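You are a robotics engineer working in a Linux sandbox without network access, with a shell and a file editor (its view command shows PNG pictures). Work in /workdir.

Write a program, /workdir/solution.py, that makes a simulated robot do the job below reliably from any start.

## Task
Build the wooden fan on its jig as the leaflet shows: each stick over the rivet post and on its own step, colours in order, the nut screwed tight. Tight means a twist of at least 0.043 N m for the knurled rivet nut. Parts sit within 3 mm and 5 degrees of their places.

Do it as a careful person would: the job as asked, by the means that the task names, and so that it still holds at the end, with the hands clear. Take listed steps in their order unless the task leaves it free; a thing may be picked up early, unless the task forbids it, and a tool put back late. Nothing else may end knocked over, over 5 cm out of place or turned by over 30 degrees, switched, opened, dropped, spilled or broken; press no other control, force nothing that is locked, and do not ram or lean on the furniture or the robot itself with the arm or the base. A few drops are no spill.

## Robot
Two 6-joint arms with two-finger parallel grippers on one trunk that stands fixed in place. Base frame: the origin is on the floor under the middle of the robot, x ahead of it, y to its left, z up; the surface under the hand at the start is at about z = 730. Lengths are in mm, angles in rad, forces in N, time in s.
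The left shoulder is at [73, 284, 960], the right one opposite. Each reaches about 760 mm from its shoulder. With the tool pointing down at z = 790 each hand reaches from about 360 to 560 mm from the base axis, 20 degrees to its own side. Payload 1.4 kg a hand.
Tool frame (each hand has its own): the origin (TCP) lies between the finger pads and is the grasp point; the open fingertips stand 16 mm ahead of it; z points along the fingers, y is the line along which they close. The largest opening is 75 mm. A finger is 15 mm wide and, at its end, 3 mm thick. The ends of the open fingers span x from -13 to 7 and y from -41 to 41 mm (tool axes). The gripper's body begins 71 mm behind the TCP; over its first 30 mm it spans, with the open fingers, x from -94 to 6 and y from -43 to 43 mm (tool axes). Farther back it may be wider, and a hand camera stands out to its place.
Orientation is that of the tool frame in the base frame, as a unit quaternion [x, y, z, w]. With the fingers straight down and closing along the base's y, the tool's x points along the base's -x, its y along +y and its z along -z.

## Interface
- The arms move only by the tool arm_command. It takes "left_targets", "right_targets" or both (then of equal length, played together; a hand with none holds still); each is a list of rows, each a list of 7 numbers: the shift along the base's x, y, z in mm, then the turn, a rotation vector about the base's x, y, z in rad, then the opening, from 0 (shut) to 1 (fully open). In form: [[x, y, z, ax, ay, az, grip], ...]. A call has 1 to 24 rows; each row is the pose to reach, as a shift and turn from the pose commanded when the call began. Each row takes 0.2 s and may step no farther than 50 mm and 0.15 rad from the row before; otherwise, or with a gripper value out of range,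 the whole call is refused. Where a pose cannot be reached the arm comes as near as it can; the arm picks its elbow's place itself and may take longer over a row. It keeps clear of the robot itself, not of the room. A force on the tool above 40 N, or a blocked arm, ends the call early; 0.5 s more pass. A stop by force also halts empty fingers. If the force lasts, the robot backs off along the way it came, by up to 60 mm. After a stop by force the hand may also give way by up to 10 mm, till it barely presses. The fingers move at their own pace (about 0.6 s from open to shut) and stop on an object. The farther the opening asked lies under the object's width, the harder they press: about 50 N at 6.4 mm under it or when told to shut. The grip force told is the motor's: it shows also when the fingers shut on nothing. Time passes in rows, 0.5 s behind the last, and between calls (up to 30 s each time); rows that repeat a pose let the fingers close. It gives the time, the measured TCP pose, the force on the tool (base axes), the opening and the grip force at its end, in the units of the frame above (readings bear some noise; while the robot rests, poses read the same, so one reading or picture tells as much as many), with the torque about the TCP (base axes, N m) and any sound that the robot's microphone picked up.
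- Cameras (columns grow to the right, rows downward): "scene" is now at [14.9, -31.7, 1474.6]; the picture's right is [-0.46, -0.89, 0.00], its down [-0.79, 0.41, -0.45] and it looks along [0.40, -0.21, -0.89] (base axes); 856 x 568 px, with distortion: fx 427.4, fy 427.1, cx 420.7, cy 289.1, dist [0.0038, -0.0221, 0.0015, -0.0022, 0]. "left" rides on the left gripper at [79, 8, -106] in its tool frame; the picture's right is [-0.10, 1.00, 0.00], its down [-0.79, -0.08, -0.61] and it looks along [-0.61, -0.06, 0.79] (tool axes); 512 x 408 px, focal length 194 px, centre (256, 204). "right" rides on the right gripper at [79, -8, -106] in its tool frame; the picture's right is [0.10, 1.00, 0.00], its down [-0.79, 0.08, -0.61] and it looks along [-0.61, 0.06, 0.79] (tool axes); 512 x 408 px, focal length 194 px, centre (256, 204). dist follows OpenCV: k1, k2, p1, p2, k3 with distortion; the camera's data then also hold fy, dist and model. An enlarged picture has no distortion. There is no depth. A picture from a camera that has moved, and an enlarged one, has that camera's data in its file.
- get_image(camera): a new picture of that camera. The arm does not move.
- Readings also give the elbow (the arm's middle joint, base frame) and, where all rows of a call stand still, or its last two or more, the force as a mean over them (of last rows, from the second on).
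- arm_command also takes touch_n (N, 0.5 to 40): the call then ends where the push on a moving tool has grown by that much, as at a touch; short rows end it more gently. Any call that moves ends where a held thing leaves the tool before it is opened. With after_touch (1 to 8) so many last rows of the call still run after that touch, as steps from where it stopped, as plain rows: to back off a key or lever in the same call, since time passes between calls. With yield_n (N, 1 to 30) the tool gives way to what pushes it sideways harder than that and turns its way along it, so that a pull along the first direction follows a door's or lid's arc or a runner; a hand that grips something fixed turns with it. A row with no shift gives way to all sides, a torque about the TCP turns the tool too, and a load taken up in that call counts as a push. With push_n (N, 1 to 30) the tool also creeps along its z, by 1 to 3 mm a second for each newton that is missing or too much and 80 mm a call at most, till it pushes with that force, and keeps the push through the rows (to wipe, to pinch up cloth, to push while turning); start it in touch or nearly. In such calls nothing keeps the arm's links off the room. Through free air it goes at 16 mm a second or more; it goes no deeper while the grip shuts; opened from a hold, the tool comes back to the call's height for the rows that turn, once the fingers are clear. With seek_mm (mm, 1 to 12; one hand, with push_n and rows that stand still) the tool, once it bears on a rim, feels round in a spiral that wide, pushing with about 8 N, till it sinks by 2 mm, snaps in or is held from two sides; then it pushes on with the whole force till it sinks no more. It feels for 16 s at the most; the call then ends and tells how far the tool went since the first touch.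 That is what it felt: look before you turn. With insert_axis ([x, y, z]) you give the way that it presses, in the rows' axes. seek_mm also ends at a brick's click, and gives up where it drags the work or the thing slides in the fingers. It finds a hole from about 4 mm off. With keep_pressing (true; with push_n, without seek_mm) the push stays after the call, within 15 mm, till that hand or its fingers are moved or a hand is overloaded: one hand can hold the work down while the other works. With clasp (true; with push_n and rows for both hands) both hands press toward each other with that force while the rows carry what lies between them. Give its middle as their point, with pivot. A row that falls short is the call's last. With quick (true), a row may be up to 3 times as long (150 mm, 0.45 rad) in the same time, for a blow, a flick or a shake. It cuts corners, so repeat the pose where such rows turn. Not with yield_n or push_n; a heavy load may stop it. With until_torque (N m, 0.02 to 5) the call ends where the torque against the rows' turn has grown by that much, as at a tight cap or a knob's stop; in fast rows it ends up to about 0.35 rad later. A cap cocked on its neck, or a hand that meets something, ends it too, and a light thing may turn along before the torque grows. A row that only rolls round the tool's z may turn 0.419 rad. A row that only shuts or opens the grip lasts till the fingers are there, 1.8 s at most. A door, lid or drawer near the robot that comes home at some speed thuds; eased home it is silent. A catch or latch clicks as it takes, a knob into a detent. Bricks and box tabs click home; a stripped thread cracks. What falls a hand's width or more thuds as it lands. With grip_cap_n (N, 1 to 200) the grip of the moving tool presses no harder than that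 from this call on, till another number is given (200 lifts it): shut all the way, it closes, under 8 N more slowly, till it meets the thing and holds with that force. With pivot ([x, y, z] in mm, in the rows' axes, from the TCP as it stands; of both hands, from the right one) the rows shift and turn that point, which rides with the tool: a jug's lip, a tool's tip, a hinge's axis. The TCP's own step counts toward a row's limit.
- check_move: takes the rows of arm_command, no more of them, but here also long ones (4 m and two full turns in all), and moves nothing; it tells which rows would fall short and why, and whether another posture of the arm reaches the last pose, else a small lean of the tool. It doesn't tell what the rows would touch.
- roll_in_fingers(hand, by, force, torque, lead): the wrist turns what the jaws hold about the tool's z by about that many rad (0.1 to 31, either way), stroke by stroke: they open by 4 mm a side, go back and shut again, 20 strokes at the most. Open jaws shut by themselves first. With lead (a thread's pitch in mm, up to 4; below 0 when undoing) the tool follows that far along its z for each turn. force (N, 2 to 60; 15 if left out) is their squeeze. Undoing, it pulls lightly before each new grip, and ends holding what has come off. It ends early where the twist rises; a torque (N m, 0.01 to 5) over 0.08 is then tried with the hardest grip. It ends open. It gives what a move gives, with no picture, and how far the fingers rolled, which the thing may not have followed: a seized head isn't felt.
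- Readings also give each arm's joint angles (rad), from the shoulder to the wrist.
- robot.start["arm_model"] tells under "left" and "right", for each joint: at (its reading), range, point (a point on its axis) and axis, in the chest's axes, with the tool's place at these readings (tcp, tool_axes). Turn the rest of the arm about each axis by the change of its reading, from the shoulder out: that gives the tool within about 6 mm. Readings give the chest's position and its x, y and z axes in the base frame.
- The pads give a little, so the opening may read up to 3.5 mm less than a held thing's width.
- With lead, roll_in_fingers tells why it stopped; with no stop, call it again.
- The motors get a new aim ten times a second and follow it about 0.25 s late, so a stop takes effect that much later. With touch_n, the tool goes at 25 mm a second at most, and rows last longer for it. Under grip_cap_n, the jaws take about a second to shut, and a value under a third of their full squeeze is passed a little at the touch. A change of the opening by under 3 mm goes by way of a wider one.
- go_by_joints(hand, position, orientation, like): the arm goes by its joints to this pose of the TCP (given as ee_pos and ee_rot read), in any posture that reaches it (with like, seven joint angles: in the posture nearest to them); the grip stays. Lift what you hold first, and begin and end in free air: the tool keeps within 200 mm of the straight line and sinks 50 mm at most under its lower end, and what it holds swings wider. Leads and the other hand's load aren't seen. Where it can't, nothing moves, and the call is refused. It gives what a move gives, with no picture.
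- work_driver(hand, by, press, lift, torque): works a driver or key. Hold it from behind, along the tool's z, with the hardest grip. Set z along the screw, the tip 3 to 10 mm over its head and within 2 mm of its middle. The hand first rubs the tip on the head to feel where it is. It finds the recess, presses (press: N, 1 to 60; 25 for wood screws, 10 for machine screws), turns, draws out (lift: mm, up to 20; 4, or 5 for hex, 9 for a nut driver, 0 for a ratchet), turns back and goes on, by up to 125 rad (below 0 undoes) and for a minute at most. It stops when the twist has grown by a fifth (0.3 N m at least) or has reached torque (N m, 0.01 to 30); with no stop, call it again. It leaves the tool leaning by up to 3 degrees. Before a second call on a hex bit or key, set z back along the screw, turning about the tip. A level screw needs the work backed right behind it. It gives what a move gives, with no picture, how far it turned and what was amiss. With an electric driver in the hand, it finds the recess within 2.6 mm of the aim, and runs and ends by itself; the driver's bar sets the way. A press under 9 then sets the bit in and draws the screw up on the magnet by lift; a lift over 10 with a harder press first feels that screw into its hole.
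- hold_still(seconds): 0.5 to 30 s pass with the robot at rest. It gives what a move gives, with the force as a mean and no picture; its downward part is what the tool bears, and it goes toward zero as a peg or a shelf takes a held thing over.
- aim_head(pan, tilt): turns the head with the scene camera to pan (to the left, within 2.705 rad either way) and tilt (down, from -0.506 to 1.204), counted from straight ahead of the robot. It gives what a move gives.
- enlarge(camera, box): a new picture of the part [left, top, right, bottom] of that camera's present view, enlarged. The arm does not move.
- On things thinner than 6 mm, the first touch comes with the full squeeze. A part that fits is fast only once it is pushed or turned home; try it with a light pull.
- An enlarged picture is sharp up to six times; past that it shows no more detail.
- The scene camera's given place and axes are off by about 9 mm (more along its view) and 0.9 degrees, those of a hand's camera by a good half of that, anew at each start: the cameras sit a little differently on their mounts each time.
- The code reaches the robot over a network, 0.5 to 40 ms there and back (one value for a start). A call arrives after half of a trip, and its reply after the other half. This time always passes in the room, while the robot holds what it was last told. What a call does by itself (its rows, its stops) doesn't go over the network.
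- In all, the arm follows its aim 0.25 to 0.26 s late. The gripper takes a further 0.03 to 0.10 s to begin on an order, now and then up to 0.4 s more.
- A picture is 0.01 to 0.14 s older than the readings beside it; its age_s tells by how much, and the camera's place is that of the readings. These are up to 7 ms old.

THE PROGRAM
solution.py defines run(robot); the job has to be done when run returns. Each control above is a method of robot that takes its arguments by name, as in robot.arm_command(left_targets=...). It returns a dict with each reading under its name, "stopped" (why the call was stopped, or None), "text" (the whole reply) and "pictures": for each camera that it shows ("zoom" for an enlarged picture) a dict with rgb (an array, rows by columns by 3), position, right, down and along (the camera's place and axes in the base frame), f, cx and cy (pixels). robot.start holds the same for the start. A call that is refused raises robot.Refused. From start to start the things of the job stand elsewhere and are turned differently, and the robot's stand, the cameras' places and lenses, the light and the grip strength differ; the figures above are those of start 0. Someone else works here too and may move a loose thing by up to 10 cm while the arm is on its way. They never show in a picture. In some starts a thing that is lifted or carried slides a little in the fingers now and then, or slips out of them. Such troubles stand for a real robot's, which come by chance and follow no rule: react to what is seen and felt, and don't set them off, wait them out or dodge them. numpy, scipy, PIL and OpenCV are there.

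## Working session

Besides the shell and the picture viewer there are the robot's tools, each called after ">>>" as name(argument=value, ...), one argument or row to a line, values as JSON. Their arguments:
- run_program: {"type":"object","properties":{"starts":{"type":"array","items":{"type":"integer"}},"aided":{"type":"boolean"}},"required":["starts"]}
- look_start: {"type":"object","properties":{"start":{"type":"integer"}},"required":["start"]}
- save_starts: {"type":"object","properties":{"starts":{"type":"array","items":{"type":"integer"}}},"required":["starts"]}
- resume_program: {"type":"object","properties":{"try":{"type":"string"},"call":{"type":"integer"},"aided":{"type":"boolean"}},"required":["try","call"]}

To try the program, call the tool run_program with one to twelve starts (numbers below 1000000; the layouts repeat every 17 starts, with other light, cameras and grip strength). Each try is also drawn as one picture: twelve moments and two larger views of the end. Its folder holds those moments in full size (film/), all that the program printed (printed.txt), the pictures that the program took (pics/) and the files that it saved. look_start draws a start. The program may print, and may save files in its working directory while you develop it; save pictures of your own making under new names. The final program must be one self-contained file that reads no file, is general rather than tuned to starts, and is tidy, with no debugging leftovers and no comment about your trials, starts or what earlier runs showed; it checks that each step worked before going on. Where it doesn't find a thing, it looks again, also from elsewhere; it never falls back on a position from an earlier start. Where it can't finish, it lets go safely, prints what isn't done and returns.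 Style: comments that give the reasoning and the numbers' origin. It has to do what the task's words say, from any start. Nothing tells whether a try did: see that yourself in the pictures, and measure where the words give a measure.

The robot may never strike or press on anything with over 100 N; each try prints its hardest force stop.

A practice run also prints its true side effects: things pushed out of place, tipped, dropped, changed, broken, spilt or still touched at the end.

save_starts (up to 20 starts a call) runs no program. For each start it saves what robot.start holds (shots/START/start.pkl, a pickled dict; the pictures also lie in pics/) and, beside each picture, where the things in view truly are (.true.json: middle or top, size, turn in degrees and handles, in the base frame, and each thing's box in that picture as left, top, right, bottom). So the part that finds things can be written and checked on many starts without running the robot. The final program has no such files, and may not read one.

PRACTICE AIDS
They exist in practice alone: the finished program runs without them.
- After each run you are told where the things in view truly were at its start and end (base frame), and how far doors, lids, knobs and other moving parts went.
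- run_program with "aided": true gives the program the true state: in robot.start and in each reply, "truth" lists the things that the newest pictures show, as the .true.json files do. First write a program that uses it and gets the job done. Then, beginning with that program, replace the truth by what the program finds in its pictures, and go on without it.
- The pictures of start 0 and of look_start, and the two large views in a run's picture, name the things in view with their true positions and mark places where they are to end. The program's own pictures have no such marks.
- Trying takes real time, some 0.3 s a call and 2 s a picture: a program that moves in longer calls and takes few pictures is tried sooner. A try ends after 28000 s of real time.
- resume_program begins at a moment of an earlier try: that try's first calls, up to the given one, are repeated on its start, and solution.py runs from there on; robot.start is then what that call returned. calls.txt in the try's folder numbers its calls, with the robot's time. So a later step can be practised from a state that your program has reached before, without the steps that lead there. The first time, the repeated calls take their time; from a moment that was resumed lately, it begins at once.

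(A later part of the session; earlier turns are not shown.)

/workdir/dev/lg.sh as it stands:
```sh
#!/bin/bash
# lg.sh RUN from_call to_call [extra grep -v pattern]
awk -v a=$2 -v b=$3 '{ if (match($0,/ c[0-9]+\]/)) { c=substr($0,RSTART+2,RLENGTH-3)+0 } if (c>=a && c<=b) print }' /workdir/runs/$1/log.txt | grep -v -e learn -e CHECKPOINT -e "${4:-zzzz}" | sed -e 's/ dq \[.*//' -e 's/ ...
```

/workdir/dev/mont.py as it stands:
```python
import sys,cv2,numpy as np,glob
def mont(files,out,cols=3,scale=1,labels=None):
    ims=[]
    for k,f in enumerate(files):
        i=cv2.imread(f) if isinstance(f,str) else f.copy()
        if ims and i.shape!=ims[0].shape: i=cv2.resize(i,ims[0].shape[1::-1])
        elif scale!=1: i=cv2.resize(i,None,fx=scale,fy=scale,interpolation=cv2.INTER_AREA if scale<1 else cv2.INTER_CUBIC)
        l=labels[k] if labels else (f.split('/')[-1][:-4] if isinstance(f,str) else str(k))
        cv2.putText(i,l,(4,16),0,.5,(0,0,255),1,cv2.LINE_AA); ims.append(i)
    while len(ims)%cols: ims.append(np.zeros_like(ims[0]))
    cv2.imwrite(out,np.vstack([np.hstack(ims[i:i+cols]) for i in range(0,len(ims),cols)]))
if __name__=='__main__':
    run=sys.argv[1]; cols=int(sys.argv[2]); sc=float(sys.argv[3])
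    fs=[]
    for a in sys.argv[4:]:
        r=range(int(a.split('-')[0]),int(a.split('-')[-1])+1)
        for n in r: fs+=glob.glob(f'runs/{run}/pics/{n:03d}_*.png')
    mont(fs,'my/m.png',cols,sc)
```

>>> run_program(
  starts=[205,191,215,178,211,216],
  aided=true,
)

```text
start 205: the program ran to its end; ended at 413 s after 332 calls; force stops 0; side effects: none; picture: runs/037_start205/film.png
truly, at the start (base frame, mm): fan jig middle [395.0, -75.0, 755.0], turned -90.0 degrees; rivet post middle [288.0, 415.0, 756.0], turned 174.0 degrees; pearl washer middle [255.0, 280.0, 750.0], turned -90.0 degrees; pearl washer middle [255.0, -416.0, 750.0], turned -99.0 degrees; fan guard stick middle [437.0, -388.0, 750.0], turned -99.0 degrees; red fan stick middle [347.0, 224.0, 749.0], turned -90.0 degrees; orange fan stick middle [313.0, -369.0, 749.0], turned -99.0 degrees; yellow fan stick middle [473.0, 224.0, 749.0], turned -90.0 degrees; green fan stick middle [520.0, -401.0, 749.0], turned -99.0 degrees; blue fan stick middle [389.0, 224.0, 749.0], turned -90.0 degrees; blue fan stick middle [354.0, -375.0, 749.0], turned -99.0 degrees; green fan stick middle [515.0, 224.0, 749.0], turned -90.0 degrees; yellow fan stick middle [479.0, -394.0, 749.0], turned -99.0 degrees; orange fan stick middle [305.0, 224.0, 749.0], turned -90.0 degrees; red fan stick middle [396.0, -382.0, 749.0], turned -99.0 degrees; fan guard stick middle [431.0, 224.0, 750.0], turned -90.0 degrees
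truly, at the end (base frame, mm): fan jig middle [395.0, -75.0, 755.0], turned -90.0 degrees; rivet post middle [288.0, 415.0, 756.0], turned 174.0 degrees; pearl washer middle [262.0, -233.0, 732.0], turned -106.0 degrees; fan guard stick middle [209.0, -272.0, 732.0], turned -99.0 degrees; red fan stick middle [347.0, 224.0, 749.0], turned -90.0 degrees; orange fan stick middle [313.0, -369.0, 749.0], turned -99.0 degrees; yellow fan stick middle [473.0, 224.0, 749.0], turned -90.0 degrees; green fan stick middle [520.0, -401.0, 749.0], turned -99.0 degrees; blue fan stick middle [473.0, 374.0, 731.0], turned -1.0 degrees; blue fan stick middle [354.0, -375.0, 749.0], turned -99.0 degrees; green fan stick middle [515.0, 224.0, 749.0], turned -90.0 degrees; yellow fan stick middle [246.0, -66.0, 731.0], turned 90.0 degrees; orange fan stick middle [305.0, 224.0, 749.0], turned -90.0 degrees; red fan stick middle [396.0, -382.0, 749.0], turned -99.0 degrees; fan guard stick middle [431.0, 224.0, 750.0], turned -90.0 degrees; knurled rivet nut middle [183.0, -468.0, 737.0], turned 141.0 degrees
Setback: the washer is not where it was.
['yellow stand ok 67', 'washer wall ok 67', 'blue wall ok 47', 'guard stand ...']
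dev stop

start 191: the program ran to its end; ended at 323 s after 300 calls; force stops 0; side effects: none; picture: runs/037_start191/film.png
truly, at the start (base frame, mm): fan jig middle [335.0, -138.0, 755.0], turned -94.0 degrees; rivet post middle [231.0, 201.0, 756.0], turned 54.0 degrees; pearl washer middle [296.0, 228.0, 750.0], turned -88.0 degrees; pearl washer middle [307.0, -492.0, 750.0], turned -90.0 degrees; fan guard stick middle [483.0, -437.0, 750.0], turned -90.0 degrees; red fan stick middle [390.0, 175.0, 749.0], turned -88.0 degrees; orange fan stick middle [357.0, -438.0, 749.0], turned -90.0 degrees; yellow fan stick middle [516.0, 179.0, 749.0], turned -88.0 degrees; green fan stick middle [567.0, -437.0, 749.0], turned -90.0 degrees; blue fan stick middle [432.0, 177.0, 749.0], turned -88.0 degrees; blue fan stick middle [399.0, -437.0, 749.0], turned -90.0 degrees; green fan stick middle [558.0, 180.0, 749.0], turned -88.0 degrees; yellow fan stick middle [525.0, -437.0, 749.0], turned -90.0 degrees; orange fan stick middle [348.0, 174.0, 749.0], turned -88.0 degrees; red fan stick middle [441.0, -437.0, 749.0], turned -90.0 degrees; fan guard stick middle [474.0, 178.0, 750.0], turned -88.0 degrees
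truly, at the end (base frame, mm): fan jig middle [335.0, -138.0, 755.0], turned -94.0 degrees; rivet post middle [231.0, 201.0, 756.0], turned 54.0 degrees; pearl washer middle [296.0, 228.0, 750.0], turned -88.0 degrees; pearl washer middle [470.0, -262.0, 732.0], turned -74.0 degrees; fan guard stick middle [483.0, -437.0, 750.0], turned -90.0 degrees; red fan stick middle [390.0, 175.0, 749.0], turned -88.0 degrees; orange fan stick middle [357.0, -437.0, 749.0], turned -90.0 degrees; yellow fan stick middle [516.0, 179.0, 749.0], turned -88.0 degrees; green fan stick middle [538.0, -174.0, 731.0], turned 40.0 degrees; blue fan stick middle [432.0, 177.0, 749.0], turned -88.0 degrees; blue fan stick middle [399.0, -437.0, 749.0], turned -90.0 degrees; green fan stick middle [558.0, 180.0, 749.0], turned -88.0 degrees; yellow fan stick middle [479.0, -99.0, 731.0], turned 80.0 degrees; orange fan stick middle [348.0, 174.0, 749.0], turned -88.0 degrees; red fan stick middle [441.0, -437.0, 749.0], turned -90.0 degrees; fan guard stick middle [474.0, 178.0, 750.0], turned -88.0 degrees
['yellow wall ok 47', 'washer wall ok 50', 'green wall ok 52']

start 215: the program ran to its end; ended at 251 s after 300 calls; force stops 0; side effects: none; picture: runs/037_start215/film.png
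truly, at the start (base frame, mm): fan jig middle [348.0, -218.0, 755.0], turned -96.0 degrees; rivet post middle [208.0, 122.0, 756.0], turned 85.0 degrees; pearl washer middle [255.0, 130.0, 750.0], turned -90.0 degrees; pearl washer middle [231.0, -612.0, 750.0], turned -91.0 degrees; fan guard stick middle [408.0, -560.0, 750.0], turned -91.0 degrees; red fan stick middle [347.0, 74.0, 749.0], turned -90.0 degrees; orange fan stick middle [282.0, -558.0, 749.0], turned -91.0 degrees; yellow fan stick middle [473.0, 74.0, 749.0], turned -90.0 degrees; green fan stick middle [492.0, -562.0, 749.0], turned -91.0 degrees; blue fan stick middle [389.0, 74.0, 749.0], turned -90.0 degrees; blue fan stick middle [324.0, -559.0, 749.0], turned -91.0 degrees; green fan stick middle [515.0, 74.0, 749.0], turned -90.0 degrees; yellow fan stick middle [450.0, -561.0, 749.0], turned -91.0 degrees; orange fan stick middle [305.0, 74.0, 749.0], turned -90.0 degrees; red fan stick middle [366.0, -559.0, 749.0], turned -91.0 degrees; fan guard stick middle [431.0, 74.0, 750.0], turned -90.0 degrees
truly, at the end (base frame, mm): fan jig middle [348.0, -218.0, 755.0], turned -96.0 degrees; rivet post middle [208.0, 122.0, 756.0], turned 85.0 degrees; pearl washer middle [255.0, 130.0, 750.0], turned -90.0 degrees; pearl washer middle [231.0, -612.0, 750.0], turned -91.0 degrees; fan guard stick middle [408.0, -560.0, 750.0], turned -91.0 degrees; red fan stick middle [347.0, 74.0, 749.0], turned -90.0 degrees; orange fan stick middle [282.0, -558.0, 749.0], turned -91.0 degrees; yellow fan stick middle [473.0, 74.0, 749.0], turned -90.0 degrees; green fan stick middle [219.0, -142.0, 731.0], turned 91.0 degrees; blue fan stick middle [389.0, 74.0, 749.0], turned -90.0 degrees;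 blue fan stick middle [324.0, -559.0, 749.0], turned -91.0 degrees; green fan stick middle [515.0, 74.0, 749.0], turned -90.0 degrees; yellow fan stick middle [450.0, -561.0, 749.0], turned -91.0 degrees; orange fan stick middle [305.0, 74.0, 749.0], turned -90.0 degrees; red fan stick middle [366.0, -559.0, 749.0], turned -91.0 degrees; fan guard stick middle [431.0, 74.0, 750.0], turned -90.0 degrees
Setback: the green is not where it was.
['green stand FAIL 160']

start 178: the program ran to its end; ended at 396 s after 362 calls; force stops 0; side effects: none; picture: runs/037_start178/film.png
truly, at the start (base frame, mm): fan jig middle [395.0, -125.0, 755.0], turned -90.0 degrees; rivet post middle [552.0, -36.0, 756.0], turned 1.0 degrees; pearl washer middle [244.0, 241.0, 750.0], turned -92.0 degrees; pearl washer middle [255.0, -480.0, 750.0], turned -90.0 degrees; fan guard stick middle [431.0, -426.0, 750.0], turned -90.0 degrees; red fan stick middle [335.0, 183.0, 749.0], turned -92.0 degrees; orange fan stick middle [305.0, -426.0, 749.0], turned -90.0 degrees; yellow fan stick middle [460.0, 179.0, 749.0], turned -92.0 degrees; green fan stick middle [515.0, -426.0, 749.0], turned -90.0 degrees; blue fan stick middle [377.0, 181.0, 749.0], turned -92.0 degrees; blue fan stick middle [347.0, -426.0, 749.0], turned -90.0 degrees; green fan stick middle [502.0, 177.0, 749.0], turned -92.0 degrees; yellow fan stick middle [473.0, -426.0, 749.0], turned -90.0 degrees; orange fan stick middle [293.0, 184.0, 749.0], turned -92.0 degrees; red fan stick middle [389.0, -426.0, 749.0], turned -90.0 degrees; fan guard stick middle [418.0, 180.0, 750.0], turned -92.0 degrees
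truly, at the end (base frame, mm): fan jig middle [395.0, -125.0, 755.0], turned -90.0 degrees; rivet post middle [552.0, -36.0, 756.0], turned 1.0 degrees; fan guard stick middle [431.0, -426.0, 750.0], turned -90.0 degrees; red fan stick middle [335.0, 183.0, 749.0], turned -92.0 degrees; orange fan stick middle [580.0, -84.0, 731.0], turned 92.0 degrees; yellow fan stick middle [460.0, 179.0, 749.0], turned -92.0 degrees; green fan stick middle [242.0, -54.0, 731.0], turned 89.0 degrees; blue fan stick middle [377.0, 181.0, 749.0], turned -92.0 degrees; blue fan stick middle [556.0, -204.0, 731.0], turned -71.0 degrees; green fan stick middle [502.0, 177.0, 749.0], turned -92.0 degrees; yellow fan stick middle [473.0, -426.0, 749.0], turned -90.0 degrees; orange fan stick middle [293.0, 184.0, 749.0], turned -92.0 degrees; red fan stick middle [389.0, -426.0, 749.0], turned -90.0 degrees; fan guard stick middle [418.0, 180.0, 750.0], turned -92.0 degrees; knurled rivet nut middle [205.0, -335.0, 737.0], turned -103.0 degrees; washer board middle [385.0, -425.0, 742.0], turned -90.0 degrees
Setback: dev: no such corner.
['green stand ok 51', 'washer wall ok 61', 'blue wall ok 49', 'orange wall ...']
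dev stop

start 211: the program ran to its end; ended at 474 s after 334 calls; force stops 0; side effects: none; picture: runs/037_start211/film.png
truly, at the start (base frame, mm): fan jig middle [495.0, -25.0, 755.0], turned -90.0 degrees; rivet post middle [307.0, 129.0, 756.0], turned 171.0 degrees; pearl washer middle [359.0, 338.0, 750.0], turned -92.0 degrees; pearl washer middle [343.0, -406.0, 750.0], turned -95.0 degrees; fan guard stick middle [523.0, -368.0, 750.0], turned -95.0 degrees; red fan stick middle [448.0, 280.0, 749.0], turned -92.0 degrees; orange fan stick middle [397.0, -356.0, 749.0], turned -95.0 degrees; yellow fan stick middle [574.0, 275.0, 749.0], turned -92.0 degrees; green fan stick middle [607.0, -375.0, 749.0], turned -95.0 degrees; blue fan stick middle [490.0, 278.0, 749.0], turned -92.0 degrees; blue fan stick middle [439.0, -360.0, 749.0], turned -95.0 degrees; green fan stick middle [616.0, 273.0, 749.0], turned -92.0 degrees; yellow fan stick middle [565.0, -371.0, 749.0], turned -95.0 degrees; orange fan stick middle [407.0, 281.0, 749.0], turned -92.0 degrees; red fan stick middle [481.0, -364.0, 749.0], turned -95.0 degrees; fan guard stick middle [532.0, 276.0, 750.0], turned -92.0 degrees
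truly, at the end (base frame, mm): fan jig middle [495.0, -25.0, 755.0], turned -90.0 degrees; rivet post middle [307.0, 129.0, 756.0], turned 171.0 degrees; pearl washer middle [359.0, 338.0, 750.0], turned -92.0 degrees; pearl washer middle [407.0, -233.0, 732.0], turned -105.0 degrees; fan guard stick middle [316.0, -67.0, 732.0], turned 90.0 degrees; red fan stick middle [448.0, 280.0, 749.0], turned -92.0 degrees; orange fan stick middle [362.0, -98.0, 731.0], turned 90.0 degrees; yellow fan stick middle [574.0, 275.0, 749.0], turned -92.0 degrees; green fan stick middle [529.0, -232.0, 731.0], turned 0.0 degrees; blue fan stick middle [490.0, 278.0, 749.0], turned -92.0 degrees; blue fan stick middle [439.0, -360.0, 749.0], turned -95.0 degrees; green fan stick middle [616.0, 273.0, 749.0], turned -92.0 degrees; yellow fan stick middle [565.0, -371.0, 749.0], turned -95.0 degrees; orange fan stick middle [407.0, 281.0, 749.0], turned -92.0 degrees; red fan stick middle [636.0, -101.0, 731.0], turned 91.0 degrees; fan guard stick middle [532.0, 276.0, 750.0], turned -92.0 degrees
Setback: the red is not where it was.
['orange wall ok 50', 'washer wall ok 46', 'green wall ok 54', 'guard wall ok 47', 'red wall ...']
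dev stop

start 216: the program ran to its end; ended at 404 s after 290 calls; force stops 0; side effects: none; picture: runs/037_start216/film.png
truly, at the start (base frame, mm): fan jig middle [445.0, -125.0, 755.0], turned -90.0 degrees; rivet post middle [237.0, 197.0, 756.0], turned -128.0 degrees; pearl washer middle [305.0, 230.0, 750.0], turned -90.0 degrees; pearl washer middle [318.0, -502.0, 750.0], turned -83.0 degrees; fan guard stick middle [486.0, -428.0, 750.0], turned -83.0 degrees; red fan stick middle [397.0, 174.0, 749.0], turned -90.0 degrees; orange fan stick middle [361.0, -442.0, 749.0], turned -83.0 degrees; yellow fan stick middle [523.0, 174.0, 749.0], turned -90.0 degrees; green fan stick middle [570.0, -418.0, 749.0], turned -83.0 degrees; blue fan stick middle [439.0, 174.0, 749.0], turned -90.0 degrees; blue fan stick middle [403.0, -437.0, 749.0], turned -83.0 degrees; green fan stick middle [565.0, 174.0, 749.0], turned -90.0 degrees; yellow fan stick middle [528.0, -423.0, 749.0], turned -83.0 degrees; orange fan stick middle [355.0, 174.0, 749.0], turned -90.0 degrees; red fan stick middle [445.0, -432.0, 749.0], turned -83.0 degrees; fan guard stick middle [481.0, 174.0, 750.0], turned -90.0 degrees
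truly, at the end (base frame, mm): fan jig middle [445.0, -125.0, 755.0], turned -90.0 degrees; rivet post middle [237.0, 197.0, 756.0], turned -128.0 degrees; pearl washer middle [294.0, 30.0, 732.0], turned -119.0 degrees; pearl washer middle [318.0, -502.0, 750.0], turned -83.0 degrees; fan guard stick middle [248.0, -478.0, 732.0], turned -88.0 degrees; red fan stick middle [397.0, 174.0, 749.0], turned -90.0 degrees; orange fan stick middle [361.0, -442.0, 749.0], turned -83.0 degrees; yellow fan stick middle [523.0, 174.0, 749.0], turned -90.0 degrees; green fan stick middle [235.0, -42.0, 731.0], turned 91.0 degrees; blue fan stick middle [439.0, 174.0, 749.0], turned -90.0 degrees; blue fan stick middle [289.0, -219.0, 731.0], turned 102.0 degrees; green fan stick middle [565.0, 174.0, 749.0], turned -90.0 degrees; yellow fan stick middle [528.0, -423.0, 749.0], turned -83.0 degrees; orange fan stick middle [355.0, 174.0, 749.0], turned -90.0 degrees; red fan stick middle [445.0, -432.0, 749.0], turned -83.0 degrees; fan guard stick middle [481.0, 174.0, 750.0], turned -90.0 degrees
['blue wall ok 51', 'washer wall ok 61', 'green wall ok 49', 'guard wall ok 50']
```

```bash
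cd /workdir; for s in 205 191 215 178 211 216; do echo == $s; grep -h "TEST\|RESULT\|DRAG\|truth\|follow\|TROUBLE\|STAGING" runs/037_start$s/log.txt | sed -e 's/^\[ *[0-9.]* /[/' -e 's/  */ /g' | grep -v "truth \[\]" | cut -c1-170 | head -42; done
```

```text
== 205
[c79] TEST yellow stand
[c93] STAGING stand 4.56358618289981
[c93] DRAG right yellow [246.6 -64.33 732.2 ] 90 press yaw 0 [-0.41 0. -0.91] way [-43.6 0. 0. ]
[c98] follow miss [1.85 1.54 5.2 ] F [3.1, -0.1, 1.3]
[c101] truth [('yellow fa', [473.0, 224.0, 749.0], -90.0, 0), ('yellow fa', [222.0, -63.0, 731.0], 87.0, 0)]
[c113] DRAG right yellow [222.01 -61.59 732.64] 86 press yaw -30 [-0.24 0.14 -0.96] way [38.97 22.5 0. ]
[c118] follow miss [-15.73 -5.64 7.01] F [-3.0, -1.9, 4.7]
[c121] truth [('yellow fa', [473.0, 224.0, 749.0], -90.0, 0), ('yellow fa', [240.0, -48.0, 731.0], 87.0, 0)]
[c146] RESULT yellow stand ok 67
[c146] TEST washer wall
[c158] STAGING wall 0.29332509938199186
[c158] DRAG right washer [ 261.6 -229.33 733.8 ] 0 press yaw 60 [ 0. 0. -1.] way [ -0. -20. -0.]
[c164] follow miss [2.92 7.96 8.09] F [0.7, 4.7, 9.8]
[c167] truth [('pearl was', [262.0, -244.0, 732.0], -103.0, 0)]
[c181] TROUBLE the washer is not where it was
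[c186] truth [('pearl was', [209.0, -196.0, 732.0], -105.0, 0)]
[c213] RESULT washer wall ok 67
[c213] TEST blue wall
[c227] STAGING wall 0.27708867358774036
[c227] DRAG left blue [471.6 370.67 732.2 ] 0 press yaw -45 [ 0. 0. -1.] way [ -0. -30. -0.]
[c232] follow miss [2.44 9.16 7.21] F [0.3, 1.4, 2.2]
[c235] truth [('blue fan ', [474.0, 366.0, 731.0], -2.0, 0), ('blue fan ', [354.0, -375.0, 749.0], -99.0, 0)]
[c260] RESULT blue wall ok 47
[c260] TEST guard stand
[c272] STAGING stand 4.54084090645774
[c272] DRAG right guard [ 208.78 -303.65 733.6 ] -100 press yaw 0 [-0.41 0. -0.91] way [-13.6 0. 0. ]
[c277] follow miss [ 3.4 -0.24 6.61] F [4.3, -0.9, 5.6]
[c280] truth [('fan guard', [201.0, -306.0, 732.0], -99.0, 0), ('fan guard', [431.0, 224.0, 750.0], -90.0, 0)]
[c292] DRAG right guard [ 201.5 -303.67 734.39] -99 press yaw 0 [-0.41 0. -0.91] way [22.5 38.97 0. ]
[c297] follow miss [-11.33 -5.01 7.52] F [-1.8, -1.7, 2.3]
[c300] truth [('fan guard', [208.0, -283.0, 732.0], -99.0, 0), ('fan guard', [431.0, 224.0, 750.0], -90.0, 0)]
[c312] DRAG right guard [ 207.93 -280.57 734.27] -99 press yaw 0 [-0.41 0. -0.91] way [12.5 21.65 0. ]
[c317] follow miss [-11.75 -6.45 7.31] F [-2.8, -2.3, 4.7]
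[c320] truth [('fan guard', [209.0, -272.0, 732.0], -99.0, 0), ('fan guard', [431.0, 224.0, 750.0], -90.0, 0)]
== 191
[c151] TEST yellow wall
[c165] STAGING wall 0.44792453380263597
[c165] DRAG right yellow [ 481.32 -101.7 732.2 ] 80 press yaw 105 [ 0. 0. -1.] way [-19.7 3.47 0. ]
[c170] follow miss [10.93 0.84 7.51] F [4.5, 0.6, 1.6]
[c173] truth [('yellow fa', [516.0, 179.0, 749.0], -88.0, 0), ('yellow fa', [479.0, -98.0, 731.0], 80.0, 0)]
[c198] RESULT yellow wall ok 47
[c198] TEST washer wall
[c213] STAGING wall 0.35119743248046065
[c213] DRAG right washer [ 473.5 -266.02 733.8 ] 0 press yaw 75 [ 0. 0. -1.] way [ -0. -26. -0.]
[c218] follow miss [6.31 4.14 9.61] F [2.8, 3.0, 3.7]
[c221] truth [('pearl was', [296.0, 228.0, 750.0], -88.0, 0), ('pearl was', [479.0, -283.0, 732.0], -91.0, 0)]
[c248] RESULT washer wall ok 50
[c248] TEST green wall
[c265] STAGING wall 0.5138793560695315
[c265] DRAG right green [ 537.97 -177.09 732.2 ] 40 press yaw 90 [ 0. 0. -1.] way [-15.43 18.39 0. ]
[c270] follow miss [ 7.62 -4.28 6.25] F [4.5, 0.5, 0.8]
[c273] truth [('green fan', [535.0, -170.0, 731.0], 38.0, 0), ('green fan', [558.0, 180.0, 749.0], -88.0, 0)]
[c300] RESULT green wall ok 52
== 215
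[c137] TEST green stand
[c153] STAGING stand 5.061601850125673
[c153] DRAG right green [ 213.25 -137.34 732.2 ] 90 press yaw 0 [-0.41 0. -0.91] way [-10.25 0. 0. ]
[c158] follow miss [-0.35 -1.21 5.2 ] F [3.1, -2.2, 2.0]
[c161] truth [('green fan', [206.0, -146.0, 731.0], 88.0, 0), ('green fan', [515.0, 74.0, 749.0], -90.0, 0)]
[c175] truth [('green fan', [206.0, -146.0, 731.0], 88.0, 0), ('green fan', [515.0, 74.0, 749.0], -90.0, 0)]
[c187] DRAG right green [ 209.28 -144.99 733.42] 88 press yaw 0 [-0.41 0. -0.91] way [21.65 12.5 0. ]
[c192] follow miss [-9.88 -5.77 4.93] F [-1.7, -3.0, 3.9]
[c195] truth [('green fan', [220.0, -140.0, 731.0], 91.0, 0), ('green fan', [515.0, 74.0, 749.0], -90.0, 0)]
[c217] TROUBLE the green is not where it was
[c223] truth [('green fan', [219.0, -140.0, 731.0], 91.0, 0), ('green fan', [515.0, 74.0, 749.0], -90.0, 0)]
[c237] truth [('green fan', [219.0, -140.0, 731.0], 91.0, 0), ('green fan', [515.0, 74.0, 749.0], -90.0, 0)]
[c251] truth [('green fan', [219.0, -140.0, 731.0], 91.0, 0), ('green fan', [515.0, 74.0, 749.0], -90.0, 0)]
[c263] DRAG right green [ 223.3 -138.73 733.39] 91 press yaw 30 [-0.24 -0.14 -0.96] way [ -0. -25. 0.]
[c268] follow miss [-1.16 8.52 7.2 ] F [1.1, 3.9, 4.9]
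[c271] truth [('green fan', [219.0, -142.0, 731.0], 91.0, 0), ('green fan', [515.0, 74.0, 749.0], -90.0, 0)]
[c285] truth [('green fan', [219.0, -142.0, 731.0], 91.0, 0), ('green fan', [515.0, 74.0, 749.0], -90.0, 0)]
[c297] RESULT green stand FAIL 160
== 178
[c93] TEST green stand
[c107] STAGING stand 4.523467884159876
[c107] DRAG right green [245.13 -54.04 732.2 ] 90 press yaw 0 [-0.41 0. -0.91] way [-42.13 0. 0. ]
[c112] follow miss [18.36 5.42 6.9 ] F [7.1, -1.3, 6.6]
[c115] truth [('green fan', [236.0, -54.0, 731.0], 86.0, 0), ('green fan', [502.0, 177.0, 749.0], -92.0, 0)]
[c144] RESULT green stand ok 51
[c144] TEST washer wall
[c156] STAGING wall 0.652904372199549
[c156] DRAG right washer [ 545.13 -279.04 733.8 ] 0 press yaw -90 [ 0. 0. -1.] way [ -0. -30. -0.]
[c162] follow miss [0.36 2.73 7.13] F [-4.7, 1.5, 3.4]
[c165] truth [('pearl was', [538.0, -295.0, 732.0], -93.0, 0)]
[c179] truth [('pearl was', [538.0, -295.0, 732.0], -93.0, 0), ('washer bo', [385.0, -425.0, 742.0], -90.0, 0)]
[c205] RESULT washer wall ok 61
[c205] TEST blue wall
[c219] STAGING wall 0.9931623804036324
[c219] DRAG right blue [ 560.52 -201.33 732.2 ] -70 press yaw -75 [ 0. 0. -1.] way [-30.07 -10.94 -0. ]
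[c224] follow miss [12.13 5.5 7. ] F [4.3, 1.8, -1.8]
[c227] truth [('blue fan ', [377.0, 181.0, 749.0], -92.0, 0), ('blue fan ', [552.0, -207.0, 731.0], -70.0, 0)]
[c254] RESULT blue wall ok 49
[c254] TEST guard stand
[c254] TROUBLE dev: no such corner
[c257] TEST orange wall
[c272] STAGING wall 3.155766807489435
[c272] DRAG right orange [590.13 -84.04 732.2 ] 90 press yaw 15 [ 0.39 0.11 -0.91] way [-32. 0. 0.]
[c277] follow miss [12.15 1.11 6.84] F [5.1, 1.0, 0.3]
[c280] truth [('orange fa', [580.0, -84.0, 731.0], 92.0, 0), ('orange fa', [293.0, 184.0, 749.0], -92.0, 0)]
[c294] truth [('orange fa', [580.0, -84.0, 731.0], 92.0, 0), ('orange fa', [293.0, 184.0, 749.0], -92.0, 0)]
[c308] truth [('orange fa', [580.0, -84.0, 731.0], 92.0, 0), ('orange fa', [293.0, 184.0, 749.0], -92.0, 0)]
[c322] truth [('orange fa', [580.0, -84.0, 731.0], 92.0, 0), ('orange fa', [293.0, 184.0, 749.0], -92.0, 0)]
[c336] truth [('orange fa', [580.0, -84.0, 731.0], 92.0, 0), ('orange fa', [293.0, 184.0, 749.0], -92.0, 0)]
[c350] truth [('orange fa', [580.0, -84.0, 731.0], 92.0, 0), ('orange fa', [293.0, 184.0, 749.0], -92.0, 0)]
== 211
[c64] TEST orange wall
[c79] STAGING wall 0.2525463601231252
[c79] DRAG right orange [362.33 -95.88 732.2 ] 90 press yaw 30 [ 0. 0. -1.] way [20. -0. -0.]
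[c84] follow miss [-15.77 -2.52 6.93] F [-4.4, -0.7, 4.2]
[c87] truth [('orange fa', [364.0, -96.0, 731.0], 90.0, 0), ('orange fa', [407.0, 281.0, 749.0], -92.0, 0)]
[c114] RESULT orange wall ok 50
[c114] TEST washer wall
[c127] STAGING wall 0.2426553015311828
[c127] DRAG right washer [ 407.33 -230.88 733.8 ] 0 press yaw 15 [ 0. 0. -1.] way [ -0. -20. -0.]
[c132] follow miss [1.53 8.48 9.11] F [2.1, 3.0, 4.8]
[c135] truth [('pearl was', [359.0, 338.0, 750.0], -92.0, 0), ('pearl was', [409.0, -241.0, 732.0], -96.0, 0)]
[c160] RESULT washer wall ok 46
[c160] TEST green wall
[c179] STAGING wall 0.3957164780252638
[c179] DRAG right green [ 527.33 -230.88 732.2 ] 0 press yaw -60 [ 0. 0. -1.] way [ -0. -20. -0.]
[c184] follow miss [2.79 8.14 7.55] F [1.4, 0.7, 2.2]
[c187] truth [('green fan', [531.0, -234.0, 731.0], 0.0, 0), ('green fan', [616.0, 273.0, 749.0], -92.0, 0)]
[c214] RESULT green wall ok 54
[c214] TEST guard wall
[c228] STAGING wall 0.2351984557519986
[c228] DRAG right guard [317.33 -65.88 733.6 ] 90 press yaw 30 [ 0. 0. -1.] way [24. -0. -0.]
[c233] follow miss [-20.5 -3.12 7.18] F [-5.4, 0.0, 7.7]
[c236] truth [('fan guard', [320.0, -68.0, 732.0], 90.0, 0), ('fan guard', [532.0, 276.0, 750.0], -92.0, 0)]
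[c261] RESULT guard wall ok 47
[c261] TEST red wall
[c276] STAGING wall 5.448362288618289
[c276] DRAG right red [632.33 -95.88 732.2 ] 90 press yaw 15 [ 0.51 0.14 -0.85] way [-20. 0. 0.]
[c281] follow miss [10.42 0.2 8.73] F [5.0, 0.1, 0.3]
[c284] truth [('red fan s', [448.0, 280.0, 749.0], -92.0, 0), ('red fan s', [634.0, -97.0, 731.0], 91.0, 0)]
[c310] TROUBLE the red is not where it was
[c315] truth [('red fan s', [448.0, 280.0, 749.0], -92.0, 0), ('red fan s', [637.0, -96.0, 731.0], 91.0, 0)]
[c327] DRAG right red [637.03 -95.83 732.01] 91 press yaw 15 [ 0.51 0.14 -0.85] way [-12.5 -21.65 0. ]
[c333] follow miss [8.22 7.03 9.68] F [5.3, 2.2, 0.3]
== 216
[c79] TEST blue wall
[c93] STAGING wall 0.232455924689941
[c93] DRAG right blue [ 288.05 -218.51 732.2 ] 100 press yaw 0 [ 0. 0. -1.] way [25.61 4.51 -0. ]
[c98] follow miss [-24.21 -4.02 8.81] F [-3.8, -0.2, 8.6]
[c101] truth [('blue fan ', [439.0, 174.0, 749.0], -90.0, 0), ('blue fan ', [287.0, -218.0, 731.0], 102.0, 0)]
[c130] RESULT blue wall ok 51
[c130] TEST washer wall
[c149] STAGING wall 0.26782114973586657
[c149] DRAG left washer [295.86 37.18 733.8 ] 0 press yaw -45 [ 0. 0. -1.] way [ 0. 30. 0.]
[c154] follow miss [ 3.6 -12.19 9.22] F [1.0, -3.3, 4.4]
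[c157] truth [('pearl was', [296.0, 51.0, 732.0], -98.0, 0), ('pearl was', [318.0, -502.0, 750.0], -83.0, 0)]
[c191] RESULT washer wall ok 61
[c191] TEST green wall
[c206] STAGING wall 1.501916840484494
[c206] DRAG right green [235.86 -37.82 732.2 ] 90 press yaw -45 [-0.19 0.19 -0.96] way [40. -0. -0.]
[c212] follow miss [-20.51 -0.7 5.48] F [-5.0, 0.5, 3.2]
[c215] truth [('green fan', [239.0, -40.0, 731.0], 90.0, 0), ('green fan', [565.0, 174.0, 749.0], -90.0, 0)]
[c240] RESULT green wall ok 49
[c240] TEST guard wall
[c254] STAGING wall 1.3002841405796195
[c254] DRAG right guard [ 235.86 -457.82 733.6 ] -90 press yaw 45 [-0.1 -0.1 -0.99] way [20. -0. 0.]
[c260] follow miss [-17.79 0.84 7.8 ] F [-2.8, 0.3, 9.7]
[c263] truth [('fan guard', [242.0, -460.0, 732.0], -87.0, 0), ('fan guard', [481.0, 174.0, 750.0], -90.0, 0)]
[c290] RESULT guard wall ok 50
```

```bash
cd /workdir && dev/lg.sh 037_start215 150 300 'fit[0-9]' | cut -c1-200; echo; dev/lg.sh 037_start178 277 362 'fit[0-9]' | cut -c1-200; echo; dev/lg.sh 037_start211 284 312 | grep -v "r=4 " | cut -c1-150
```

```text
[c150] settle miss(read) [-3.28 -2.3 -0.8 -0.36 0.44 0.13]
[c151] sink miss(read) [-4.78 -3.48 3.04 -0.61 0.83 0.08] F [-0.2, 0.3, 8.9]
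[c151] let_go right 
[c152] fingers 19.0 -> 18.3 0.0
[c153] STAGING stand 5.061601850125673
[c153] DRAG right green [ 213.25 -137.34 732.2 ] 90 press yaw 0 [-0.41 0. -0.91] way [-10.25 0. 0. ]
[c156] settle miss(read) [-3.36 -1.61 -0.63 -0.31 0.79 0.24]
[c157] sink miss(read) [-6.03 -2.78 6.62 -0.63 1.63 0.32] F [1.3, 0.0, 7.4]
[c158] follow miss [-0.35 -1.21 5.2 ] F [3.1, -2.2, 2.0]
[c159] look_round 
[c161] truth [('green fan', [206.0, -146.0, 731.0], 88.0, 0), ('green fan', [515.0, 74.0, 749.0], -90.0, 0)]
[c173] SEARCHED right [ 295.33 -212.47 898.92] missing ['green'] [('washer', [261, 134, 750], 2), ('post', [213, 125, 732], 84), ('washer', [230, -609, 752], -2), ('nut',
[c175] truth [('green fan', [206.0, -146.0, 731.0], 88.0, 0), ('green fan', [515.0, 74.0, 749.0], -90.0, 0)]
[c187] SEARCHED right [ 270.8 -279. 957.46] missing [] [('washer', [261, 134, 750], 2), ('post', [214, 125, 732], 84), ('washer', [230, -609, 752], -2), ('nut', [305, -72
[c187] PLAN 16 83.8 green [ 206.3 -224.94 733.45] right [14.98 7.95 1.05] [ 0. 0. 16.3] 19 True
[c187] DRAG right green [ 209.28 -144.99 733.42] 88 press yaw 0 [-0.41 0. -0.91] way [21.65 12.5 0. ]
[c190] settle miss(read) [-2.87 -1.51 -0.3 -0.2 0.56 -0.15]
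[c191] sink miss(read) [-5.44 -2.48 4.86 -0.48 1.51 0.15] F [0.8, -1.9, 8.4]
[c192] follow miss [-9.88 -5.77 4.93] F [-1.7, -3.0, 3.9]
[c193] look_round 
[c195] truth [('green fan', [220.0, -140.0, 731.0], 91.0, 0), ('green fan', [515.0, 74.0, 749.0], -90.0, 0)]
[c207] SEARCHED right [ 298.51 -208.93 899.42] missing [] [('washer', [261, 134, 750], 2), ('post', [214, 125, 732], 84), ('washer', [230, -609, 752], -2), ('nut', [306, 
[c207] PLAN 16 65.6 green [ 225.69 -219.39 732.85] right [10. 0. 0.] [ 0. 0. 16.3] 19 True
[c207] pick right green 
[c210] settle miss(read) [-0.29 0.33 -0.74 -0.13 0.4 0.08]
[c212] settle miss(read) [-0.95 -0.25 -0.59 0.05 0.2 -0.05]
[c214] sink miss(read) [ 0.22 -0.23 3.45 0.24 -0.32 -0.16] F [0.0, -0.5, 9.4]
[c215] fingers 0 -> 0.0 8.4
[c216] fingers 0 -> 0.0 7.5
[c217] fingers 20.0 -> 19.9 0.2
[c217] TROUBLE the green is not where it was
[c217] withdraw
[c218] fingers 27.9 -> 27.7 0.0
[c220] CALL go_by_joints {'hand': 'right', 'position': [219.0, -179.1, 858.5], 'orientation': [0.71, -0.696, -0.084, 0.065], 'like': [0.693, 0.093, 0.0, 2.248, 0.949, 1.4
[c220] look_round 
[c223] truth [('green fan', [219.0, -140.0, 731.0], 91.0, 0), ('green fan', [515.0, 74.0, 749.0], -90.0, 0)]
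[c235] SEARCHED right [ 294.71 -210.62 898.18] missing ['green'] [('washer', [261, 134, 750], 2), ('post', [214, 126, 732], 84), ('washer', [231, -609, 752], -2), ('nut',
[c237] truth [('green fan', [219.0, -140.0, 731.0], 91.0, 0), ('green fan', [515.0, 74.0, 749.0], -90.0, 0)]
[c249] SEARCHED right [ 308.44 -132.27 972.03] missing ['green'] [('washer', [261, 134, 750], 2), ('post', [214, 126, 732], 84), ('washer', [231, -609, 752], -2), ('nut',
[c251] truth [('green fan', [219.0, -140.0, 731.0], 91.0, 0), ('green fan', [515.0, 74.0, 749.0], -90.0, 0)]
[c263] SEARCHED right [ 273.77 -278.04 959.32] missing [] [('washer', [261, 134, 750], 2), ('post', [214, 126, 732], 84), ('washer', [231, -609, 752], -2), ('nut', [306, 
[c263] PLAN 16 61.6 green [ 224.06 -218.72 733.35] right [10. 0. 0.] [ 0. 0. 16.3] 19 True
[c263] DRAG right green [ 223.3 -138.73 733.39] 91 press yaw 30 [-0.24 -0.14 -0.96] way [ -0. -25. 0.]
[c266] settle miss(read) [-0.55 -0.24 0.33 0.2 0.27 -0.14]
[c267] sink miss(read) [-0.65 -0.34 6.72 0.22 0.28 -0.03] F [1.3, -1.4, 10.7]
[c268] follow miss [-1.16 8.52 7.2 ] F [1.1, 3.9, 4.9]
[c269] look_round 
[c271] truth [('green fan', [219.0, -142.0, 731.0], 91.0, 0), ('green fan', [515.0, 74.0, 749.0], -90.0, 0)]
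[c283] SEARCHED right [ 295.58 -209.91 899.26] missing ['green'] [('washer', [261, 134, 750], 2), ('post', [214, 126, 732], 84), ('washer', [231, -609, 752], -2), ('nut',
[c285] truth [('green fan', [219.0, -142.0, 731.0], 91.0, 0), ('green fan', [515.0, 74.0, 749.0], -90.0, 0)]
[c297] SEARCHED right [ 271.31 -278.82 957.05] missing [] [('washer', [261, 134, 750], 2), ('post', [214, 126, 732], 84), ('washer', [231, -609, 752], -2), ('nut', [306, 
[c297] RESULT green stand FAIL 160
[c297] withdraw
[c298] fingers 8.0 -> 8.2 0.1
[c300] CALL go_by_joints {'hand': 'right', 'position': [266.6, -279.2, 955.2], 'orientation': [0.11, 0.986, -0.001, -0.123], 'like': [0.023, 0.145, 0.0, 1.84, 1.401, 1.53

[c277] follow miss [12.15 1.11 6.84] F [5.1, 1.0, 0.3]
[c278] look_round 
[c280] truth [('orange fa', [580.0, -84.0, 731.0], 92.0, 0), ('orange fa', [293.0, 184.0, 749.0], -92.0, 0)]
[c292] SEARCHED right [ 400.31 -207.87 930.77] missing ['orange'] [('post', [551, -33, 732], 3), ('nut', [211, -336, 743], 5), ('washer', [244, 241, 752], -1), ('washer',
[c294] truth [('orange fa', [580.0, -84.0, 731.0], 92.0, 0), ('orange fa', [293.0, 184.0, 749.0], -92.0, 0)]
[c306] SEARCHED right [374.61 -21.04 915.38] missing ['orange'] [('post', [552, -33, 732], 3), ('nut', [211, -336, 743], 5), ('washer', [244, 241, 752], -1), ('washer', [
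[c308] truth [('orange fa', [580.0, -84.0, 731.0], 92.0, 0), ('orange fa', [293.0, 184.0, 749.0], -92.0, 0)]
[c320] SEARCHED right [ 310.9 -127.95 976.11] missing ['orange'] [('post', [552, -33, 732], 3), ('nut', [211, -336, 743], 5), ('washer', [244, 241, 752], -1), ('washer', 
[c322] truth [('orange fa', [580.0, -84.0, 731.0], 92.0, 0), ('orange fa', [293.0, 184.0, 749.0], -92.0, 0)]
[c334] SEARCHED right [ 301.03 -103.63 897.01] missing ['orange'] [('post', [552, -33, 732], 3), ('nut', [211, -336, 743], 5), ('washer', [245, 241, 752], -1), ('washer',
[c336] truth [('orange fa', [580.0, -84.0, 731.0], 92.0, 0), ('orange fa', [293.0, 184.0, 749.0], -92.0, 0)]
[c348] SEARCHED right [ 300.1 -210.75 902.06] missing ['orange'] [('post', [552, -33, 732], 3), ('nut', [211, -336, 743], 5), ('washer', [245, 241, 752], -1), ('washer', 
[c350] truth [('orange fa', [580.0, -84.0, 731.0], 92.0, 0), ('orange fa', [293.0, 184.0, 749.0], -92.0, 0)]
[c362] SEARCHED right [ 329.53 -297.03 974.06] missing [] [('post', [552, -32, 732], 3), ('nut', [211, -336, 743], 5), ('washer', [244, 240, 752], -1), ('washer', [545, -

[c284] truth [('red fan s', [448.0, 280.0, 749.0], -92.0, 0), ('red fan s', [634.0, -97.0, 731.0], 91.0, 0)]
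[c296] SEARCHED right [ 402.73 -206.8 930.73] missing [] [('nut', [368, -271, 752], -1), ('post', [309, 131, 730], 80), ('washer', [363, 340, 750], 1)
[c296] PLAN 16 76.8 red [ 634.66 -179.68 731.8 ] right [-14.78 -23.86 3.14] [0. 0. 9.7] 56 True
[c296] pick right red 
[c298] fit251 STICK q=0.99 n=243 r=23 [ 0.72 2.69 1.53 -0.2 -0.29 0.04]
[c299] settle miss(read) [ 0.07 -0.4 1.25 -0.19 -0.17 -0.07]
[c300] fit252 STICK q=0.99 n=283 r=7 [-0.41 3.45 -0.09 0.03 -0.31 0.34]
[c301] settle miss(read) [-2.24 -0.15 1.46 -0.02 0.62 -0.1 ]
[c302] fit253 STICK q=0.99 n=283 r=5 [-0.46 0.02 0.05 -0.01 -0.22 0.03]
[c303] settle miss(read) [ 0.03 -0.33 1.66 0.01 -0.04 0.01]
[c304] fit254 STICK q=0.99 n=283 r=6 [ 0.14 0.23 -0.09 0.05 -0.16 0.04]
[c305] settle miss(read) [-0.71 -0.06 1.65 0.2 0.04 -0.01]
[c306] fit255 STICK q=0.99 n=283 r=5 [-0.1 0.13 -0.08 0.08 -0.13 -0.05]
[c307] sink miss(read) [-0.59 -0.12 6.31 0.12 0.16 0.05] F [-1.8, -1.2, 6.1]
[c308] fingers 0 -> 0.0 2.4
[c309] fingers 0 -> 0.0 1.6
[c310] fingers 20.0 -> 19.9 0.0
[c310] TROUBLE the red is not where it was
[c310] withdraw
[c311] fingers 27.9 -> 28.0 0.2
```

```bash
cd /workdir && ls runs/037_start215/pano* runs/037_start178/pano* | grep jpg | tr '\n' ' '; sed -n 20,60p dev/v.py
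```

```text
runs/037_start178/pano127.jpg runs/037_start178/pano177.jpg runs/037_start178/pano191.jpg runs/037_start178/pano20.jpg runs/037_start178/pano239.jpg runs/037_start178/pano292.jpg runs/037_start178/pano306.jpg runs/037_start178/pano320.jpg runs/037_start178/pano334.jpg runs/037_start178/pano34.jpg runs/037_start178/pano348.jpg runs/037_start178/pano362.jpg runs/037_start178/pano50.jpg runs/037_start178/pano64.jpg runs/037_start178/pano79.jpg runs/037_start178/pano93.jpg runs/037_start215/pano108.jpg runs/037_start215/pano122.jpg runs/037_start215/pano137.jpg runs/037_start215/pano173.jpg runs/037_start215/pano187.jpg runs/037_start215/pano20.jpg runs/037_start215/pano207.jpg runs/037_start215/pano235.jpg runs/037_start215/pano249.jpg runs/037_start215/pano263.jpg runs/037_start215/pano283.jpg runs/037_start215/pano297.jpg runs/037_start215/pano34.jpg runs/037_start215/pano50.jpg runs/037_start215/pano64.jpg runs/037_start215/pano79.jpg runs/037_start215/pano93.jpg         for num, cam, free in d['views']:
            v = View(s.picture(num), cam); v.free = np.unpackbits(np.frombuffer(zlib.decompress(free), np.uint8) if isinstance(free, bytes) else free).reshape(v.free.shape); vs.append(v)
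        return vs, (Shape(d['shape'], d.get('bodies') or (), spacing=.8) if d['name'] == 'other' else globals()[d['name'] + '_KIND'].shape), d
if __name__ == '__main__':
    ims, lab = [], []; r = Run(sys.argv[1])
    for a in sys.argv[4:]:
        if a[0] not in 'cf': r = Run(a); continue
        lo, hi = int(a[1:].split('-')[0]), int(a[1:].split('-')[-1])
        for n in range(lo, hi + 1):
            if a[0] == 'c':
                if n in r.files: ims.append((np.clip((cv2.imread(r.files[n]) / 255) ** .75 * 1.1, 0, 1) * 255).astype(np.uint8)); lab.append(f'c{n}')
            elif n < len(r.fits):
                vs, sh, d = r.fit(n); ims.append(overlay(vs[0], sh, stepped(d['place'], d['step']), f"{d['name']} q={d['q']:.2f}")); lab.append(f"f{n} c{d['views'][0][0]}")
    mont(ims, '/workdir/my/m.png', int(sys.argv[2]), float(sys.argv[3]), lab)
```

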